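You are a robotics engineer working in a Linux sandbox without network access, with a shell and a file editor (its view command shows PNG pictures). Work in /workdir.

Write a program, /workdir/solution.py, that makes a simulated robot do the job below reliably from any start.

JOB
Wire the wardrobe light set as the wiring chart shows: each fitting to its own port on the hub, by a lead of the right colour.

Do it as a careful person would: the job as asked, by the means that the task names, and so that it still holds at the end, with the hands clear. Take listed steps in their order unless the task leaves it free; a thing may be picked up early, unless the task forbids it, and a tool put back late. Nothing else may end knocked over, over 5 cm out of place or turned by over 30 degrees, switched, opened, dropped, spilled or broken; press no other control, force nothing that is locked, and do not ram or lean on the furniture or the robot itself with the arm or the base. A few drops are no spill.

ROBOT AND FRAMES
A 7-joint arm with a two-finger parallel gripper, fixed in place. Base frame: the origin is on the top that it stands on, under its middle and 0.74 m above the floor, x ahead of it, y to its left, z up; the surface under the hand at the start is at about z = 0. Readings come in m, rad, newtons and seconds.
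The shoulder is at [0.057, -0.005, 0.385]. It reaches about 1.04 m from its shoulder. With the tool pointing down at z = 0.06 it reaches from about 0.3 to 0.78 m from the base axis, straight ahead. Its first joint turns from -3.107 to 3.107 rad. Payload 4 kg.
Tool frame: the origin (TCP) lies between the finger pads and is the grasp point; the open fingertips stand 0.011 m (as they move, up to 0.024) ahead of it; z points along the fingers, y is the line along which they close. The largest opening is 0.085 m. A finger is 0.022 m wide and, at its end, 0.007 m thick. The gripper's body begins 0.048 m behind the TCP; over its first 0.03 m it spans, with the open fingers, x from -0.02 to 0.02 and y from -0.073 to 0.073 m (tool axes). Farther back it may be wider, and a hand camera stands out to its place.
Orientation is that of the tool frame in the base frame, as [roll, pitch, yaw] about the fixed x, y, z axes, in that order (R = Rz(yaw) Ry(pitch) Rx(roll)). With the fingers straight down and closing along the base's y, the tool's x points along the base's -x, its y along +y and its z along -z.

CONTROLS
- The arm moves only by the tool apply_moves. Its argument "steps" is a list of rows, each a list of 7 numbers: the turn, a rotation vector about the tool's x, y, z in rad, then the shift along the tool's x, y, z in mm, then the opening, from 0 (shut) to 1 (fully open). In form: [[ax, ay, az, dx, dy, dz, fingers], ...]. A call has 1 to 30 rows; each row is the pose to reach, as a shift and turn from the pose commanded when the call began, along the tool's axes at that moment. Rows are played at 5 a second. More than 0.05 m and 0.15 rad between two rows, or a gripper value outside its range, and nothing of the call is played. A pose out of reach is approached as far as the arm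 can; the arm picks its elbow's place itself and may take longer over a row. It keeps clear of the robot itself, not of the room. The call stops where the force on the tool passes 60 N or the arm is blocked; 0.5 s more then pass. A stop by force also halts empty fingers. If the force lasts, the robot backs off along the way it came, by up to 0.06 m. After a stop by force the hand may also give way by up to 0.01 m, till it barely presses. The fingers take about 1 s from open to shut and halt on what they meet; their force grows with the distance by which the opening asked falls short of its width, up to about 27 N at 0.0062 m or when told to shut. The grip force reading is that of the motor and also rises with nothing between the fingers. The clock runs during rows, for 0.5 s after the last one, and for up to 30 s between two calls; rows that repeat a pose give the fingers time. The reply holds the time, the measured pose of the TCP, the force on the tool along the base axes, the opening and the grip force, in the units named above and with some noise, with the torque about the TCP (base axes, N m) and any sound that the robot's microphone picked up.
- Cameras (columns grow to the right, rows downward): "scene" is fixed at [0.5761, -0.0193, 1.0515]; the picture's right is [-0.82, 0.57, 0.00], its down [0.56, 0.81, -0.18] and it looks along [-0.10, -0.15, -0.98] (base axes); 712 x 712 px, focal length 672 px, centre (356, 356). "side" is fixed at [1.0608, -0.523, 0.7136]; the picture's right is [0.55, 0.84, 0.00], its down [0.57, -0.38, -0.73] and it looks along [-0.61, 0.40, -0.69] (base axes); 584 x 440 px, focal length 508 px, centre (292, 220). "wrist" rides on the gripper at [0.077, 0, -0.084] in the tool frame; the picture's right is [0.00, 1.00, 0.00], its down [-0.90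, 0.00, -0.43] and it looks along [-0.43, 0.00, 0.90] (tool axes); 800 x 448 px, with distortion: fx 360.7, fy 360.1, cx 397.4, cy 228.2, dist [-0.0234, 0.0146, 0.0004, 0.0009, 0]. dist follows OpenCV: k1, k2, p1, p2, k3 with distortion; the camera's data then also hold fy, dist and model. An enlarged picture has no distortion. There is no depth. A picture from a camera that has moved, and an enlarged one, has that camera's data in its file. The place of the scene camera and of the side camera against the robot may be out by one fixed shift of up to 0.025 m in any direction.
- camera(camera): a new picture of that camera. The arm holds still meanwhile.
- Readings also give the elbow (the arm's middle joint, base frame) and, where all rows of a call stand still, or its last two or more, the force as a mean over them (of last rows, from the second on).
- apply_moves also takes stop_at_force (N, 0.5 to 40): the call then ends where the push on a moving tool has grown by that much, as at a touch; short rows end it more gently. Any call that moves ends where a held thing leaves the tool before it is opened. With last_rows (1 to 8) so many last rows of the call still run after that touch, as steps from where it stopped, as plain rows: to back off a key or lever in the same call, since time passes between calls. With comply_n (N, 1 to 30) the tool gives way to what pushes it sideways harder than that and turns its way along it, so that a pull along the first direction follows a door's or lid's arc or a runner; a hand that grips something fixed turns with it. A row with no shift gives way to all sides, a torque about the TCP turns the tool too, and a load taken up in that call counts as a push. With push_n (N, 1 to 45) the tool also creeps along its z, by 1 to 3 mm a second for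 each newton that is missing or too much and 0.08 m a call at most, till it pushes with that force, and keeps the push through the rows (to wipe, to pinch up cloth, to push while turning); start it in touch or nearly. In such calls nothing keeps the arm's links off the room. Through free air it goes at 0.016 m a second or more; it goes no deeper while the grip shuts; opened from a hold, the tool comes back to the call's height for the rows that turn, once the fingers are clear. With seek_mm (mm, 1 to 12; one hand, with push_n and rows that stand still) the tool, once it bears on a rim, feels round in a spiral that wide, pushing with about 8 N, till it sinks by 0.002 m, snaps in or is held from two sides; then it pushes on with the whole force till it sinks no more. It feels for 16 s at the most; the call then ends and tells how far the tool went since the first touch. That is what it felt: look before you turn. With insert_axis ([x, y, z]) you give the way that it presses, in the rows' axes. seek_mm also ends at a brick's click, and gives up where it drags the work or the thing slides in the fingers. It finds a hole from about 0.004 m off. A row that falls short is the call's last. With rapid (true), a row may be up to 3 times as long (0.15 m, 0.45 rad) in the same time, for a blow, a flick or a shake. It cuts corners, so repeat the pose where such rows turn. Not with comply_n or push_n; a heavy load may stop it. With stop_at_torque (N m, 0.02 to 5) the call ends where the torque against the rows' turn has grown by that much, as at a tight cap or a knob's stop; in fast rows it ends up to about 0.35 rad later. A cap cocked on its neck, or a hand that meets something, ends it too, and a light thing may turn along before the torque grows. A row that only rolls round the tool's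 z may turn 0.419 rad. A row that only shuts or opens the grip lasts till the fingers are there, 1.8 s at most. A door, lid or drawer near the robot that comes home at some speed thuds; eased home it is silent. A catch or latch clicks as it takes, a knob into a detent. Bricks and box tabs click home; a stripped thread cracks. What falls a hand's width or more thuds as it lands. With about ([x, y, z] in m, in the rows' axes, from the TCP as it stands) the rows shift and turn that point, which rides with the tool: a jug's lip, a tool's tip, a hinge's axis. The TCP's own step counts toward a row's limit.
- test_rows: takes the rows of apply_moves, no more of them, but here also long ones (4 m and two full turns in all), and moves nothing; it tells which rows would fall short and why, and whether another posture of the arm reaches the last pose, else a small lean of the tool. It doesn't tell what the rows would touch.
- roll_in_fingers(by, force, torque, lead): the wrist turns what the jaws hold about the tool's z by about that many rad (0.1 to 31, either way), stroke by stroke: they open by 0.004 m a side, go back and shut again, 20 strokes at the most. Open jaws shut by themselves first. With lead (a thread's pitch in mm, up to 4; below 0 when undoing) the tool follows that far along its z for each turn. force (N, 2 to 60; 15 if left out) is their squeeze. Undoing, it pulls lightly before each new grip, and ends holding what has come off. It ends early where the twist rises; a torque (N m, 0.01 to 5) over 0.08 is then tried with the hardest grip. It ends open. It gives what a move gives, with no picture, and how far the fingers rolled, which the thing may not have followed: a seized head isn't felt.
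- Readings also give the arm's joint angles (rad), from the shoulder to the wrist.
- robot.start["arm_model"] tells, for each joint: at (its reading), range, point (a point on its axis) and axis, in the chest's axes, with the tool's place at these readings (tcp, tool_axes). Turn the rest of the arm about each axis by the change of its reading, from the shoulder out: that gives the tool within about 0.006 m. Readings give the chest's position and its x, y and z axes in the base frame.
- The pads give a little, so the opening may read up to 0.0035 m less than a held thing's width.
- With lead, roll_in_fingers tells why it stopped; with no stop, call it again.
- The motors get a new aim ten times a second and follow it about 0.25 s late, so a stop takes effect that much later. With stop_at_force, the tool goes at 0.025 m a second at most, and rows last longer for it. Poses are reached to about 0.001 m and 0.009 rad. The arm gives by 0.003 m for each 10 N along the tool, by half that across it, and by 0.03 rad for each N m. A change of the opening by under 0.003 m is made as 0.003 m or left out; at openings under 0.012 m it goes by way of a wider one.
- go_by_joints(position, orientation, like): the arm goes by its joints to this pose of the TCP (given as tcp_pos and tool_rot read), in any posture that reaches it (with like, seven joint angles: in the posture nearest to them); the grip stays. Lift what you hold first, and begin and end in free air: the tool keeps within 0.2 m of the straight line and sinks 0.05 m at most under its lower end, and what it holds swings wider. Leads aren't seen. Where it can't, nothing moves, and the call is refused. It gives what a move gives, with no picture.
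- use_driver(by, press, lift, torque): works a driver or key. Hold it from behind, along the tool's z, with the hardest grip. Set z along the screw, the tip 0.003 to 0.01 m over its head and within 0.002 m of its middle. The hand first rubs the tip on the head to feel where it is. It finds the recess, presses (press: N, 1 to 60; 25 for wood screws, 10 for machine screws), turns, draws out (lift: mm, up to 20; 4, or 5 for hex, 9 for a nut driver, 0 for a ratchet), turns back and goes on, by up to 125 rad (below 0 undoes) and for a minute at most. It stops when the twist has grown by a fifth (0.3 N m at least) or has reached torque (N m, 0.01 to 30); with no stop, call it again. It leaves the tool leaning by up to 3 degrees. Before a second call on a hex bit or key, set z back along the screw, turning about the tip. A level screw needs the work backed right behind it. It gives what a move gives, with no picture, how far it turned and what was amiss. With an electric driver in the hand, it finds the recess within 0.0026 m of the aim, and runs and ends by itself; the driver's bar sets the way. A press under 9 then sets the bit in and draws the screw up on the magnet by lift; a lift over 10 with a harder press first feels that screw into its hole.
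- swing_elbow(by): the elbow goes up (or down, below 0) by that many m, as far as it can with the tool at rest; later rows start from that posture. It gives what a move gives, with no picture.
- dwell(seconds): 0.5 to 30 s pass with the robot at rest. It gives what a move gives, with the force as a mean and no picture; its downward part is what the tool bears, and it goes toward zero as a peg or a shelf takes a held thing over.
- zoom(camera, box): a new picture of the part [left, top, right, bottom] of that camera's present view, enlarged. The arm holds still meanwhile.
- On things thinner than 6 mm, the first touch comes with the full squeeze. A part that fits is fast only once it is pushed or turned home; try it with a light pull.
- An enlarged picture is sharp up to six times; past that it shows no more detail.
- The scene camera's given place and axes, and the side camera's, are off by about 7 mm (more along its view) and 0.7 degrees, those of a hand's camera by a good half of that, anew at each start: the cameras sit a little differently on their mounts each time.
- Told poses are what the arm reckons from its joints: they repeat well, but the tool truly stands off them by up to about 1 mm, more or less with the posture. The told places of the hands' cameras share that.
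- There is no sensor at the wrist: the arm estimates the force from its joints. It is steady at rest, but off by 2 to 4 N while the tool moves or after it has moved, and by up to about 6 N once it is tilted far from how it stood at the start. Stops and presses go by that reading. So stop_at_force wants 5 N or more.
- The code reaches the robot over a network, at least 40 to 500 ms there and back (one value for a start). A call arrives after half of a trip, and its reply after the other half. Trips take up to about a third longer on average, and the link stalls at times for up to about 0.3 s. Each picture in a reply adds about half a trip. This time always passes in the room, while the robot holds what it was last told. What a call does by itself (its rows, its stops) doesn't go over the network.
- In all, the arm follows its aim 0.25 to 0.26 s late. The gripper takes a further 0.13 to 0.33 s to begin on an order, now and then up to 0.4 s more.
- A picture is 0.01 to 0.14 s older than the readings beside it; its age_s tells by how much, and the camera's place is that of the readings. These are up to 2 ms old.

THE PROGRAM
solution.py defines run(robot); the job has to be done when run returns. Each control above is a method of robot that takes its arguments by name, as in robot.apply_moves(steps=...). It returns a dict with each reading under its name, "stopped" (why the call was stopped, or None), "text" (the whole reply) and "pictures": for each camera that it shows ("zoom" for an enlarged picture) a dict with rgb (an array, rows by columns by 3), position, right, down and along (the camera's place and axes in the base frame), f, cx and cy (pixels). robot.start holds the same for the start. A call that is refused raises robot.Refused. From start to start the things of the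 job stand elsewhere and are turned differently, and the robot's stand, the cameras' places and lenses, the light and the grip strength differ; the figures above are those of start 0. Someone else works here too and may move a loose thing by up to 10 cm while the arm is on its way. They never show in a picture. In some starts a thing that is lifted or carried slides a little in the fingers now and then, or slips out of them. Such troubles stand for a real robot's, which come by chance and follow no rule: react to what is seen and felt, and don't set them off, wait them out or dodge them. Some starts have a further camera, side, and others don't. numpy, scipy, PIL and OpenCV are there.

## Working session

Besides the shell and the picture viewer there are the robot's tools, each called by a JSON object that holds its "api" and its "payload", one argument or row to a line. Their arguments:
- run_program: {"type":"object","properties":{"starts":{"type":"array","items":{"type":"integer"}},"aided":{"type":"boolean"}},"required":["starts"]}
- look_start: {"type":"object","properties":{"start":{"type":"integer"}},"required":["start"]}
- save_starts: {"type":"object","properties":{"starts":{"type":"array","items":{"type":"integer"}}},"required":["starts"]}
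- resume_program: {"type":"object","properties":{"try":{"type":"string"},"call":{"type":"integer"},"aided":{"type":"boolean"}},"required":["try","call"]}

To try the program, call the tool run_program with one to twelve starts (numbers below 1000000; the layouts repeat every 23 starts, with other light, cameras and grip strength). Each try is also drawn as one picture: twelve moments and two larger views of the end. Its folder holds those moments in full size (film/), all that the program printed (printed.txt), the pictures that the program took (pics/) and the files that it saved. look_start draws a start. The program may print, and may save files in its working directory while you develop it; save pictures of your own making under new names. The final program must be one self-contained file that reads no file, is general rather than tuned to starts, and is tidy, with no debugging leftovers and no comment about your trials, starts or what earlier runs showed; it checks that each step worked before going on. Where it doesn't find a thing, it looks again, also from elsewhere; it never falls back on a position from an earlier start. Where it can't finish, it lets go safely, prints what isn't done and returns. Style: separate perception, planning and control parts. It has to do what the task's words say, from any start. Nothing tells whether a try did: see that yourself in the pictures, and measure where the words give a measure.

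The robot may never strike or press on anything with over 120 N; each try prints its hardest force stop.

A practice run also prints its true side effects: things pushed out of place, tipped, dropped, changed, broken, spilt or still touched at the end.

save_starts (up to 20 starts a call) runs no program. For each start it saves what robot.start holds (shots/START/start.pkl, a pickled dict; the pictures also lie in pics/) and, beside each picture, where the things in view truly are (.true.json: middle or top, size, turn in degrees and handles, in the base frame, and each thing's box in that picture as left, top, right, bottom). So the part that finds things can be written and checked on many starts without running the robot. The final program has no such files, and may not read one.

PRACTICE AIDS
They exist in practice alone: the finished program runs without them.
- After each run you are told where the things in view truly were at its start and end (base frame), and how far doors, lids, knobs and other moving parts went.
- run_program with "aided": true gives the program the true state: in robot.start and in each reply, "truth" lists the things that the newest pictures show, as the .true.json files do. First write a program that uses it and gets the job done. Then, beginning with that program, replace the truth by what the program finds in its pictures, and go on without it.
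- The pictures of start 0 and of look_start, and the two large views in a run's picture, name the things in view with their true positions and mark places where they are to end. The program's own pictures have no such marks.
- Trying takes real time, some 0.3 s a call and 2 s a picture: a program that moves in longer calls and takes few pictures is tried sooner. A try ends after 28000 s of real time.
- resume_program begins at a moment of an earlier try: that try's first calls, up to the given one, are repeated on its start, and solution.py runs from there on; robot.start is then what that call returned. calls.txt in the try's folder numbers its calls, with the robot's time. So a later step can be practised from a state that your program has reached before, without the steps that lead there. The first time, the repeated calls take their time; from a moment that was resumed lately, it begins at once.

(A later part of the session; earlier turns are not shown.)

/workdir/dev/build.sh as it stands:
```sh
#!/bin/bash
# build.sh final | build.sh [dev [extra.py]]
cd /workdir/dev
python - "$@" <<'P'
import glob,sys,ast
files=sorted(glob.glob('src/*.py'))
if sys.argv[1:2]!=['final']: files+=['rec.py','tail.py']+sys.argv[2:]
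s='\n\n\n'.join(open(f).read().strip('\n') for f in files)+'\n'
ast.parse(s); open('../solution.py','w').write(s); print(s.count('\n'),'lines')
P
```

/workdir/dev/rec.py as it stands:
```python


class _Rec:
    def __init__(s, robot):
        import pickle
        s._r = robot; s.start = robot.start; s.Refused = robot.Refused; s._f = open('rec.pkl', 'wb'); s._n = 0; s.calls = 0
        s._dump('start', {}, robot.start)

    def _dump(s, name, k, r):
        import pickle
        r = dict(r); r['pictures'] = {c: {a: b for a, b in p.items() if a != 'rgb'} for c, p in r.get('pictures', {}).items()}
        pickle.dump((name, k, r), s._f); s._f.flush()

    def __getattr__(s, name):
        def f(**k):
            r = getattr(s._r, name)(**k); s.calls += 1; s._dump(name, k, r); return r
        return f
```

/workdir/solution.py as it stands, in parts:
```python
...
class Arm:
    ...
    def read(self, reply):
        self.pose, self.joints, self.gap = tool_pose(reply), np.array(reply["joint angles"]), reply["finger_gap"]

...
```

```bash
cd /workdir/dev; cat src/80_skills.py src/90_job.py
```

```text
# ----------------------------------------------------------------------------
# Control: looking round
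# ----------------------------------------------------------------------------

class Scout:
    """Carries the hand's camera about to find the kit, to read the chart and to survey the table."""

    SHARP = 0.4

    def __init__(self, arm, eye):
        self.arm, self.eye = arm, eye
        self.kit = self.chart = self.views = None

    def know(self, kit, chart):
        self.kit, self.chart = kit, chart
        self.arm.paths.room = Room(kit, chart)
        self.views = Viewpoints(self.arm.paths, kit, self.eye.mount, self.eye.lens)

    def go_to_view(self, places, normal, merit, unlike=(), least=0.0):
        plans = self.views.plans(places, normal, merit, unlike)
        return self.arm.approach([plan for plan in plans if plan.choice > least]) is not None

    def overview(self):
        return Picture(self.arm.call("camera", camera="scene")["pictures"]["scene"])

    def overviews(self):
        """Pictures in which the kit may show: first the fixed camera's, then the hand's from high up."""
        with suppress(Setback):
            self.arm.rise(Paths.HIGH)
        self.arm.set_gap(PLUG_GAP)
        yield self.overview()
        for angle in (0.0, -0.8, 0.8, -1.5, 1.4):
            place = at_height(self.arm.paths.chain.shoulder + 0.42 * heading(angle), Paths.HIGH)
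            if self.arm.approach([Plan([Pose(place, hand_rot(heading(angle + spin)))]) for spin in (-1, 1)]):
                yield self.overview()
                yield self.eye.whole()

    def find_kit(self):
        for picture in self.overviews():
            kit, score = locate_kit(picture)
            if score > 0.5 and self.measure_kit(kit):
                return
        raise Setback("the kit was not found")

    def measure_kit(self, kit):
        """Look at the ports from several sides to learn exactly where the kit is and how the camera sits."""
        self.know(kit, None)
        sightings, poses = [], []
        while len(sightings) < 5 and len(poses) < 3 + 2 * len(sightings):
            if not self.go_to_view(kit.outer(PORTS), -kit.rot[:, 1], sharp_up_to(0.6 if sightings else 0.25), poses):
                return False
            poses.append(self.arm.pose)
            picture = self.eye.whole()
            guess = kit if sightings else locate_kit(picture, kit)[0]
            ports, pixels = port_sightings(picture, guess, 12 * MM)
            if len(ports) >= 6:
                found, error, misfit = calibrate(sightings + [(picture, ports, pixels)], guess)
                if misfit < 0.4:
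                    kit, self.eye.error = found, error
                    sightings.append((picture, ports, pixels))
                    self.eye.table_colour = shown_table_colour([picture for picture, _, _ in sightings], kit)
        self.know(kit, None)
        return len(sightings) == 5

    def read_wiring(self):
        """Find the chart and read its wires, from one side after another until they are certain."""
        def merit(sharp):
            return np.minimum(sharp, 0.6).mean(1) * (sharp > 0.15).mean(1) ** 6

        drawing = grid(np.linspace(-0.2, 0.2, 9), [0.11, 0.18, 0.25])
        poses = []
        for _ in range(8):
            chart = self.chart or chart_frame(self.kit)
            self.go_to_view(chart.outer(drawing), chart.rot[:, 2], merit, poses)
            poses.append(self.arm.pose)
            picture = self.eye.whole()
            chart, score = locate_chart(picture, self.kit)
            wires = read_chart(self.eye.framed(chart.outer(drawing)), chart) or read_chart(picture, chart)
            if wires:
                self.know(self.kit, chart)
                return wires
            if score < 0.6 and self.chart is None:
                chart, score = locate_chart(self.overview(), self.kit)
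            if score >= 0.6:
                self.know(self.kit, chart)
        raise Setback("the chart could not be read")

    def table_places(self, margin=0.0):
        """Places where nothing stands, on the part of the table where leads usually lie or within a margin of it."""
        spans = (np.arange(low - margin, high + margin, 0.04) for low, high in WORK_AREA.T[:2])
        places = self.kit.outer(grid(*spans))
        return places[self.arm.paths.room.distance(places + 0.02 * UP) > 0.01]

    def survey(self, table, places, unlike=()):
        """Add views to the map until it shows the places sharply, as far as they can be seen; returns the poses."""
        def gain(sharp):
            shown = table.sample(places, table.quality) * Eye.HALF
            return np.maximum(np.minimum(sharp, self.SHARP) - shown, 0).mean(1) / self.SHARP

        poses = []
        while len(poses) < 6 and self.go_to_view(places, UP, gain, list(unlike) + poses, 0.02 * bool(table.cameras)):
            poses.append(self.arm.pose)
            for picture in self.eye.halves():
                table.add(picture, self.arm.paths.room.screens)
        if not table.cameras:
            raise Setback("the table could not be seen")
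        return poses

    def doubtful_ports(self, plugged):
        """Look down on the plugged ports; returns those whose plugs were not seen to be home."""
        doubtful, poses, mouths = set(plugged), [], self.kit.outer(PORTS)
        seats = mouths - SEATED * self.kit.rot[:, 1]
        while doubtful and len(poses) < 4 and self.go_to_view(seats[list(doubtful)], UP, sharp_up_to(1), poses):
            poses.append(self.arm.pose)
            for port in [port for port in doubtful if self.eye.looks_down_on(seats[port])]:
                picture = self.eye.close_up(seats[port], 0.03)
                plug = measure_plugged(picture, self.kit, mouths[port], plugged[port], ["body"])
                if plug and seat_gap(plug, mouths[port]) < HOME:
                    doubtful.remove(port)
        return doubtful


# ----------------------------------------------------------------------------
# Control: handling leads
# ----------------------------------------------------------------------------

class Fitter:
    """Takes leads up, puts their plugs into ports and presses them home."""

    # How far a lifted piece sinks between the soft pads.
    SAG = 0.6 * MM

    def __init__(self, arm, eye, carries):
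        self.arm, self.eye, self.carries = arm, eye, carries
        self.kit, self.inward = carries.kit, carries.inward
        self.held, self.plugged, self.home = None, {}, set()

    def measure(self, hold, second_view):
        """From the first close view of a hold: the hold as that view and the second show it."""
        pictures = [self.eye.close_up(hold.piece.centre, 0.045)]
        self.arm.move(self.arm.paths.sweep(self.arm.pose, second_view))
        pictures.append(self.eye.close_up(hold.piece.centre, 0.045))
        found = measure_piece(pictures, hold.piece)
        if found is None:
            raise Setback("the lead is not where it was seen")
        piece, beside = found
        if piece.is_plug and any(norm(piece.at(PIN_TIP) - self.carries.mouth(port)) < 0.018 for port in self.plugged):
            raise Setback("that plug is in its port already")
        return replace(hold, piece=piece, clutter=beside)

    def take(self, piece, taking):
        """Follow a plan to just over a piece, go down and shut the fingers on it."""
        arm, hover, grasp = self.arm, taking.path[-1], taking.choice
        arm.opening = PLUG_GAP if piece.is_plug else CORD_GAP
        arm.move(taking.path)
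        arm.settle(hover)
        arm.follow(line(hover, grasp, 0.005), stop_at_force=10)
        if (grasp.pos - arm.pose.pos) @ grasp.rot[:, 2] > (2.2 if piece.is_plug else 3) * MM:
            raise Setback("the fingers met something on the way down")
        arm.set_gap(0.0)
        if not 2 * piece.radius - 2.5 * MM < arm.gap < 2 * piece.radius + MM:
            raise Setback(f"the fingers shut to {arm.gap / MM:.1f} mm")
        held = in_tool(piece, arm.pose)
        self.held = replace(held, centre=held.centre * [1, 0, 1] + [0, 0, self.SAG], axis=unit(held.axis * [1, 0, 1]))
        if norm(self.kit.outer(PORTS) - piece.at(PIN_TIP)).min() < 0.012:
            arm.move(line(arm.pose, arm.pose.shifted(-0.014 * self.inward), 0.004))

    def carry(self, plans, tethered):
        """Follow the best of the plans, feeling for a snag as long as the lead does not hang free."""
        arm, start, plan = self.arm, self.arm.pose, self.arm.choose(plans)
        heights = np.array([pose.pos[2] for pose in plan.path])
        wary = len(heights) - 1 if tethered else np.argmax(heights > heights.max() - 0.01) + 1
        if arm.follow(plan.path[:wary], stop_at_force=12):
            way_back = split_at(plan.path[:wary], arm.pose)[0][::-1]
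            arm.move(arm.paths.route(arm.pose, *way_back, backed_off(start, 0.012)))
            self.release()
            raise Setback("the lead did not come along")
        arm.move(plan.path[wary:])
        return plan

    def release(self):
        """Open the fingers a little and draw them off along their length."""
        self.arm.set_gap(PLUG_GAP)
        self.held = None
        self.arm.follow(line(self.arm.pose, backed_off(self.arm.pose, 0.03), 0.015))

    def line_up(self, port, roll):
        """Before a port: measure the held plug and the hole, and bring them into line; returns the hole's place."""
        for _ in range(4):
            picture = self.eye.close_up(self.arm.pose.outer(self.held.at(0.006)), 0.034)
            held = measure_held_plug(picture, self.arm.pose, self.held)
            if held is None:
                raise Setback("the plug has shifted in the fingers")
            self.held, mouth = held, self.carries.mouth(port)
            hole = find_port(picture, self.kit, port, 3.5 * MM)
            if hole is not None:
                ray = unit(hole - picture.camera.pos)
                mouth = hole + ((mouth - hole) @ ray) * ray
            seat = self.carries.seat(mouth, held, roll)
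            before = seat.shifted(-Carries.STAND_OFF * self.inward)
            if not self.arm.can_go_straight(seat.shifted(-CATCH * self.inward)):
                raise Setback("the plug sits too badly in the fingers")
            if norm(before.pos - self.arm.pose.pos) < 4 * MM:
                return mouth
            self.arm.settle(before)
        raise Setback("the plug could not be lined up")

    def loaded(self, pose, mouth, force):
        """The aim at which the tool, held up at a pose, pushes into a port with a force."""
        push = force * self.inward
        shift, swing = self.arm.paths.chain.give(self.arm.joints, push, np.cross(mouth - pose.pos, push))
        return Pose(pose.pos + shift, turn(swing) @ pose.rot)

    def wiggle(self, pose, mouth, radius, forces):
        """Push toward a pose while circling twice, so that the pin slips off the hole's rim."""
        shares = np.linspace(0, 1, 17)[1:]
        circle = heading(4 * np.pi * shares)[:, [0, 2, 1]] @ self.kit.rot.T
        offsets = radius * np.minimum(1, 4 * np.minimum(shares, 1 - shares))[:, None] * circle
        aims = [self.loaded(pose.shifted(offset), mouth, force)
                for offset, force in zip(offsets, np.linspace(*forces, len(shares)))]
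        return self.arm.follow(line(self.arm.aim, aims[0], 0.003) + aims[1:], pressing=True)

    def plug_in_port(self, mouth, colour, parts):
        return measure_plugged(self.eye.close_up(mouth - SEATED * self.inward, 0.03), self.kit, mouth, colour, parts)

    def straightened(self, plug, mouth):
        """The tool's pose, turned about a port's mouth so that the plug that it holds there points straight in."""
        swing = turn(np.cross(plug.axis, self.inward))
        pose = Pose(mouth + swing @ (self.arm.pose.pos - mouth), swing @ self.arm.pose.rot)
        return pose if self.arm.can_go_straight(pose) else replace(pose, rot=self.arm.pose.rot)

    def press(self, start, mouth, forces, travel):
        """Push straight in, ever harder, till the plug snaps or the fingers have gone too far.

        The catch snaps a little before the seat, so the last push is then given once more.
        """
        arm, trim, gone, force = self.arm, np.zeros(3), 0.0, forces[0]
        for harder in forces:
            snapped = "snap" in arm.heard
            force = force if snapped else harder
            aim = self.loaded(start.shifted(gone * self.inward + trim), mouth, force)
            if gone > travel or arm.follow(line(arm.aim, aim, 0.002), pressing=True) or snapped:
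                break
            gone = (arm.pose.pos - start.pos) @ self.inward
            trim += 0.8 * (start.pos + gone * self.inward - arm.pose.pos)
        arm.follow(line(arm.aim, arm.pose, 0.008))

    def learn_from_touch(self, mouth):
        """With the pin against the face beside a hole: correct how far from the camera the held plug sits."""
        tip = self.held.at(PIN_TIP)
        ray = unit(tip - self.eye.mount.pos)
        short = (mouth - self.arm.pose.outer(tip)) @ self.inward + 0.8 * MM
        farther = np.clip(short / (self.arm.pose.rot @ ray @ self.inward), -MM, 3 * MM)
        self.held = replace(self.held, centre=self.held.centre + farther * ray)

    def insert(self, port, roll):
        """Put the held plug into a port, press it home and let go."""
        arm, colour = self.arm, self.held.colour
        arm.heard.discard("snap")
        for radius in MM * np.array([1.3, 1.8, 2.2, 2.8]):
            mouth = self.line_up(port, roll)
            caught = self.carries.seat(mouth, self.held, roll).shifted(-CATCH * self.inward)
            arm.settle(caught.shifted(-7.5 * MM * self.inward))
            if not self.wiggle(caught, mouth, radius, (1, 8)):
                plug, short = self.plug_in_port(mouth, colour, []), (caught.pos - arm.pose.pos) @ self.inward
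                entered = (seat_gap(plug, mouth) - CATCH if plug else short) < 2.4 * MM and short < 4.5 * MM
                if entered or "snap" in arm.heard:
                    self.plugged[port] = colour
                    start = self.straightened(plug, mouth) if plug else arm.pose
                    self.press(start, mouth, (12, 16, 20, 24, 28), 7 * MM)
                    self.release()
                    return self.secure(port, mouth, roll)
                self.learn_from_touch(mouth)
            arm.move(line(arm.aim, caught.shifted((CATCH - Carries.STAND_OFF) * self.inward), 0.005))
        raise Setback("the pin did not go into the port")

    def press_by_tail(self, plug, mouth, roll, slant):
        """Take a plug that is not home by the tail and push on its shoulder, where the fingers cannot slide.

        A tilted pin wedges and its tilt hardly shows from above, so it can be aimed upward by a slant.
        """
        arm, plans = self.arm, []
        arm.heard.discard("snap")
        for lean in Carries.PLUG_PITCHES:
            rot = hand_rot(plug.axis, lean, roll)
            against = Pose(plug.at(-BODY_HALF - FINGER_HALF / np.cos(lean)) - (FINGERTIP - 7 * MM) * rot[:, 2], rot)
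            behind = against.shifted(-2 * MM * plug.axis)
            plans.append(Plan(line(arm.pose, backed_off(behind, 0.02)), [behind, against], 3 * abs(lean)))
        plan = arm.carry_out(plans)
        arm.settle(plan.path[-1])
        if arm.follow(line(plan.path[-1], plan.onward[0], 0.005), stop_at_force=10):
            raise Setback("the fingers met something beside the plug")
        arm.set_gap(0.0)
        aimed = self.straightened(replace(plug, axis=unit(plug.axis - slant * UP)), mouth)
        if not self.wiggle(aimed.shifted(2 * MM * self.inward), mouth, 0.8 * MM, (2, 12)):
            start = aimed.shifted(((arm.pose.pos - aimed.pos) @ self.inward) * self.inward)
            self.press(start, mouth, (16, 20, 24, 28, 32, 36), CATCH + 6 * MM)
        self.release()

    def secure(self, port, mouth, roll):
        """With the hand over a port: press its plug unless it is flush and has snapped or been pressed hard."""
        for allowed_gap, slant in ((-np.inf, 0.0), (HOME, 0.08), (HOME, -0.08), (HOME, None)):
            if "snap" in self.arm.heard:
                self.home.add(port)
            picture = self.eye.close_up(mouth - SEATED * self.inward, 0.03)
            plug = measure_plugged(picture, self.kit, mouth, self.plugged[port], ["body"])
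            if plug is None:
                if find_port(picture, self.kit, port, 3.5 * MM) is not None:
                    self.home.discard(port)
                    del self.plugged[port]
            elif seat_gap(plug, mouth) < (NEARLY_HOME if port in self.home else allowed_gap):
                self.home.add(port)
            else:
                self.home.discard(port)
            if plug is None or port in self.home or slant is None:
                break
            self.press_by_tail(plug, mouth, roll, slant)
        self.arm.heard.discard("snap")
        if port not in self.home:
            raise Setback(f"the plug is not home in {PORT_NAMES[port]}")

# ----------------------------------------------------------------------------
# The job
# ----------------------------------------------------------------------------

class Job:
    """Wires one plug after another, looking at the table afresh before each."""

    def __init__(self, arm, eye, scout, wires):
        self.arm, self.scout, self.kit, self.wires = arm, scout, scout.kit, wires
        self.carries = Carries(arm.paths, self.kit, wires)
        self.fitter = Fitter(arm, eye, self.carries)
        self.tries, self.failures, self.fruitless_views = Counter(), [], []
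        self.doubtful, self.inspected = set(), False
        self.scene = self.earlier = self.hold = self.anchor = self.expected = None

    def open_ports(self, wire):
        return [port for port in (wire.hub, wire.fitting) if port not in self.fitter.plugged]

    def is_done(self, wire):
        return {wire.hub, wire.fitting} <= self.fitter.home

    def due_steps(self):
        """The steps that are due, the most urgent first, each with the number of tries that it may take."""
        if "pop" in self.arm.heard:
            yield 6, (self.inspect,)
        for port in sorted(self.fitter.plugged.keys() - (self.fitter.home - self.doubtful)):
            yield 5, (self.revisit, port)
        for wire in self.wires:
            if len(self.open_ports(wire)) == 1:
                yield 14, (self.finish, wire)
        # The cords of the fittings behind the hub arch over its ports, so those come last.
        for behind_hub in (False, True):
            wires = tuple(wire for wire in self.wires if len(self.open_ports(wire)) == 2
                          and behind_hub == (abs(PORTS[wire.fitting, 0]) < HUB_BOX[1, 0]))
            if wires:
                yield 14, (self.begin, wires)
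        if not self.inspected:
            yield 8, (self.inspect,)

    def work(self):
        while step := next((step for limit, step in self.due_steps() if self.tries[step] < limit), None):
            self.tries[step] += 1
            self.hold = None
            self.arm.paths.room = Room(self.kit, self.scout.chart, self.fitter.plugged)
            try:
                step[0](*step[1:])
            except Setback as setback:
                print(f"Setback: {setback}.")
                self.recover()

    def begin(self, wires):
        """Plug a lead into the hub for one of the wires, or else move a lead that hinders this."""
        self.anchor, burying = None, max(12 - 1.5 * self.tries[self.begin, wires], 1)
        areas = [self.scout.table_places(), self.scout.table_places(0.13)]
        options = self.search(areas, COLOURS, partial(Holds.first_ends, wires=wires, burying=burying))
        self.earlier = self.scene
        self.advance(options)

    def finish(self, wire):
        """Plug in the free end of a wire's lead, or else lay that end where its plug can be taken."""
        self.anchor = wire.hub if wire.hub in self.fitter.plugged else wire.fitting
        mouth, places = self.carries.mouth(self.anchor), self.scout.table_places(0.13)
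        areas = [places[norm(places - mouth) < LEAD_LENGTH + 0.04]]
        if self.expected is not None:
            areas.insert(0, places[norm(places[:, None] - np.linspace(mouth, self.expected, 9)).min(1) < 0.09])
        free_end = partial(Holds.free_end, wire=wire, anchor=self.anchor, earlier=self.earlier, expected=self.expected)
        self.advance(self.search(areas, [wire.colour], free_end))

    def search(self, areas, colours, options_in):
        """Survey one area after another until a plug to take shows for certain; returns the options then.

        Views that all proved fruitless are not taken again in the next search.
        """
        table, unlike, poses = TableMap(self.kit), self.fruitless_views, []
        self.fruitless_views = []
        for places in areas:
            poses += self.scout.survey(table, places, unlike)
            self.scene = Scene(table, colours, self.fitter.plugged)
            options = options_in(Holds(self.scene, self.wires))
            if any(hold.piece.is_plug and cost < Holds.DOUBTFUL for cost, _, hold in options):
                break
        else:
            self.fruitless_views = unlike + poses
        return options

    def failures_near(self, hold):
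        return sum(norm(place - hold.piece.centre) < 0.015 for place in self.failures)

    def reluctance(self, option):
        """The cost of an option: clear plugs near the hub come first, cords and holds that have failed last."""
        cost, _, hold = option
        by_cord = 0 if hold.piece.is_plug else 3 + 0.2 * self.carries.awkwardness(hold.piece.centre)
        distance = norm(hold.piece.centre - self.kit.pos)
        return cost + 40 * hold.clutter + distance + 2 * self.failures_near(hold) + by_cord

    def carries_for(self, wire, hold):
        """The function that plans where a lead goes once it is held so."""
        room, (port, *later) = self.scene.room_without(hold.cord), self.open_ports(wire)
        if not hold.piece.is_plug:
            return partial(self.carries.parkings, ahead=hold.ahead, scene=self.scene, room=room, anchor=self.anchor)
        if later:
            return partial(self.carries.loose_carries, port=port, landings=self.carries.landings(room, port, later[0]))
        return partial(self.carries.tethered_carries, port=port, anchor=self.anchor)

    def advance(self, options):
        """Take the best hold within reach; plug a plug in, lay a cord down elsewhere."""
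        self.inspected = False
        wire, carries = self.fetch_best(options)
        self.expected = None
        carry = self.fitter.carry(carries(self.arm.pose, self.fitter.held), self.anchor is not None)
        if self.fitter.held.is_plug:
            roll, self.expected = carry.choice
            self.fitter.insert(self.open_ports(wire)[0], roll)
        else:
            self.expected = carry.choice
            self.fitter.release()

    def fetch_best(self, options):
        """Take the first hold that can be carried, by an easy grasp if possible; returns its wire and its carries."""
        for grasp_count in (4, 12):
            beyond_reach = []
            for _, wire, hold in sorted(options, key=self.reluctance):
                if hold.piece.is_plug or all(norm(hold.piece.centre - place) > 0.02 for place in beyond_reach):
                    carries = self.carries_for(wire, hold)
                    if self.fetch(hold, carries, grasp_count):
                        return wire, carries
                    beyond_reach.append(hold.piece.centre)
        raise Setback("no lead that is needed can be reached")

    def fetch(self, hold, carries, grasp_count):
        """Look closely at a hold and take it; False where the arm could not carry it from there."""
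        seen = hold
        for _ in range(3):
            viewing = self.arm.approach(self.carries.viewings(seen.piece, carries, grasp_count))
            if viewing is None:
                break
            self.hold = hold
            seen = self.fitter.measure(seen, viewing.choice)
            if seen.clutter > hold.clutter + 0.035 and not self.failures_near(hold):
                raise Setback("something lies where the fingers would go")
            taking = self.arm.paths.best(self.arm.joints, self.carries.takings(self.arm.pose, seen.piece, carries))
            if taking:
                self.fitter.take(seen.piece, taking)
                return True
        return False

    def inspect(self):
        self.doubtful, self.inspected = self.scout.doubtful_ports(self.fitter.plugged), True
        if "pop" in self.arm.heard:
            self.arm.heard.remove("pop")
            self.fitter.home -= self.doubtful

    def revisit(self, port):
        """Look closely at a plug that may not be home, and press it if need be."""
        self.doubtful.discard(port)
        self.arm.paths.room = Room(self.kit, self.scout.chart, self.fitter.plugged.keys() - {port})
        plan = self.arm.approach(self.carries.revisits(port))
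        if plan is None:
            raise Setback(f"{PORT_NAMES[port]} cannot be reached")
        self.fitter.secure(port, self.carries.mouth(port), plan.choice)

    def recover(self):
        """Lay down what is still held, open the fingers and lift the hand clear."""
        if self.hold:
            self.failures.append(self.hold.piece.centre)
        for step in (self.lay_down, self.fitter.release, partial(self.arm.rise, 0.22)):
            try:
                step()
            except Setback as setback:
                print(f"Setback while letting go: {setback}.")

    def lay_down(self):
        arm, held = self.arm, self.fitter.held
        if held and arm.gap > MM:
            room = self.scene.room_without(self.hold.cord)
            parkings = self.carries.parkings(arm.pose, held, self.hold.ahead, self.scene, room, self.anchor)
            lowerings = [replace(plan, cost=plan.cost + 30) for plan in self.carries.lowerings(arm.pose, self.anchor)]
            self.expected = arm.carry_out(parkings + lowerings).choice


def run(robot):
    arm = Arm(robot)
    eye = Eye(arm, robot.start)
    scout = Scout(arm, eye)
    try:
        scout.find_kit()
        job = Job(arm, eye, scout, scout.read_wiring())
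    except Setback as setback:
        print(f"Not done: nothing is wired, as {setback}.")
        return
    try:
        job.work()
    finally:
        job.recover()
        for wire in job.wires:
            print(f"{'Wired' if job.is_done(wire) else 'Not done'}: {wire}.")
```

```bash
cd /workdir/dev; ./build.sh final; cd ..; awk 'length>120' solution.py | wc -l; grep -n -i -E "open\(|pickle|imwrite|debug|todo|truth|trial|start [0-9]|_Rec|instrument" solution.py; python -m pyflakes solution.py 2>&1 | head; sed -n 1,60p solution.py; python - <<'P'
import ast,re
s=open('/workdir/solution.py').read()
t=ast.parse(s)
names=[n.name for n in ast.walk(t) if isinstance(n,(ast.FunctionDef,ast.ClassDef))]
for n in set(names):
    if len(re.findall(r'\b'+n+r'\b',s))<2 and not n.startswith('__'): print('unused',n)
for n in set(re.findall(r'^\s*([A-Z_]{3,}) =',s,flags=re.M)):
    if len(re.findall(r'\b'+n+r'\b',s))<2: print('unused const',n)
P
```

```text
2336 lines
0
python3.13: No module named pyflakes
"""Wire the wardrobe light set as its chart shows.

Perception finds the kit, reads the chart and locates plugs and cords.
Planning chooses grasps, places and arm paths that keep clear of the room.
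Control moves the arm, picks plugs up and pushes them home.
Lengths are in metres, angles in radians and forces in newtons.
"""
import itertools
import re
from collections import Counter
from contextlib import suppress
from dataclasses import dataclass, field, replace
from functools import partial
from operator import itemgetter
from typing import NamedTuple

import cv2
import numpy as np
from scipy.optimize import least_squares, linear_sum_assignment
from scipy.spatial.transform import Rotation

MM = 0.001
UP = np.array([0.0, 0.0, 1.0])

# The kit's frame: origin on the table under the middle of the hub's front face,
# x along the row of ports, y the way that plugs go in, z up.
HUB_NAMES = ("IN", "A", "B", "1", "2", "3")
FITTING_NAMES = ("LEFT DOOR", "SPOT", "DRIVER", "DRAWER", "RIGHT DOOR", "HINGE")
PORT_NAMES = HUB_NAMES + FITTING_NAMES
PORTS = MM * np.array([[x, 0, 32] for x in (-85, -51, -17, 17, 51, 85)]
                      + [[x, 90, 75] for x in (-225, -140, -40, 65, 150, 228)])
PORT_RADIUS = 3.2 * MM
PLATE_BOX = MM * np.array([[-125, 0, 0], [125, 90, 18]])
HUB_BOX = MM * np.array([[-106, 0, 18], [106, 40, 46]])
BATTEN_BOX = MM * np.array([[-268, 90, 0], [268, 157, 63]])
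FITTING_BOXES = [MM * np.array([[x - half, 90, 63], [x + half, 90 + depth, 88]])
                 for x, half, depth in zip(PORTS[6:, 0] / MM, (19, 29, 39, 35, 19, 22), (40, 64, 46, 44, 40, 40))]
WHITE_TOPPED_BOXES = [HUB_BOX, BATTEN_BOX, *FITTING_BOXES]
DARK_FITTINGS = (0, 4)
WORK_AREA = np.array([[-0.58, -0.35, 0.0], [0.59, 0.19, 0.0]])
TABLE_COLOUR = np.array([0.856, 1.0, 0.903])

# The chart leans back behind the kit; places on it are (across, up its slope).
CHART_FOOT = MM * np.array([0, 167, 0])
CHART_SLOPE = np.array([0.0, np.sin(0.49), np.cos(0.49)])
CHART_HALF_WIDTH, CHART_LENGTH = 210 * MM, 306 * MM
CHART_FITTING_ENDS = np.c_[0.762 * PORTS[6:, 0], np.full(6, 216 * MM)]
CHART_HUB_ENDS = np.c_[1.553 * PORTS[:6, 0], np.full(6, 140 * MM)]

# A plug, measured along its axis from the middle of its body toward the pin.
BODY_HALF, BODY_RADIUS = 13 * MM, 5.5 * MM
PIN_TIP, PIN_RADIUS = 22 * MM, 2.6 * MM
TAIL_END, TAIL_RADII = -23 * MM, (4.0 * MM, 2.8 * MM)
CORD_RADIUS, CORD_LENGTH = 1.8 * MM, 0.36
LEAD_LENGTH = CORD_LENGTH - 2 * TAIL_END
COLOURS = ("red", "blue", "white")

# A seated plug's middle lies this far before its port; the catch that holds it begins this far before that.
SEATED, CATCH = 13.1 * MM, 3.4 * MM
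# How far a plug that is home may seem to stand out, by sight alone and once it has been heard to snap.
unused run
```

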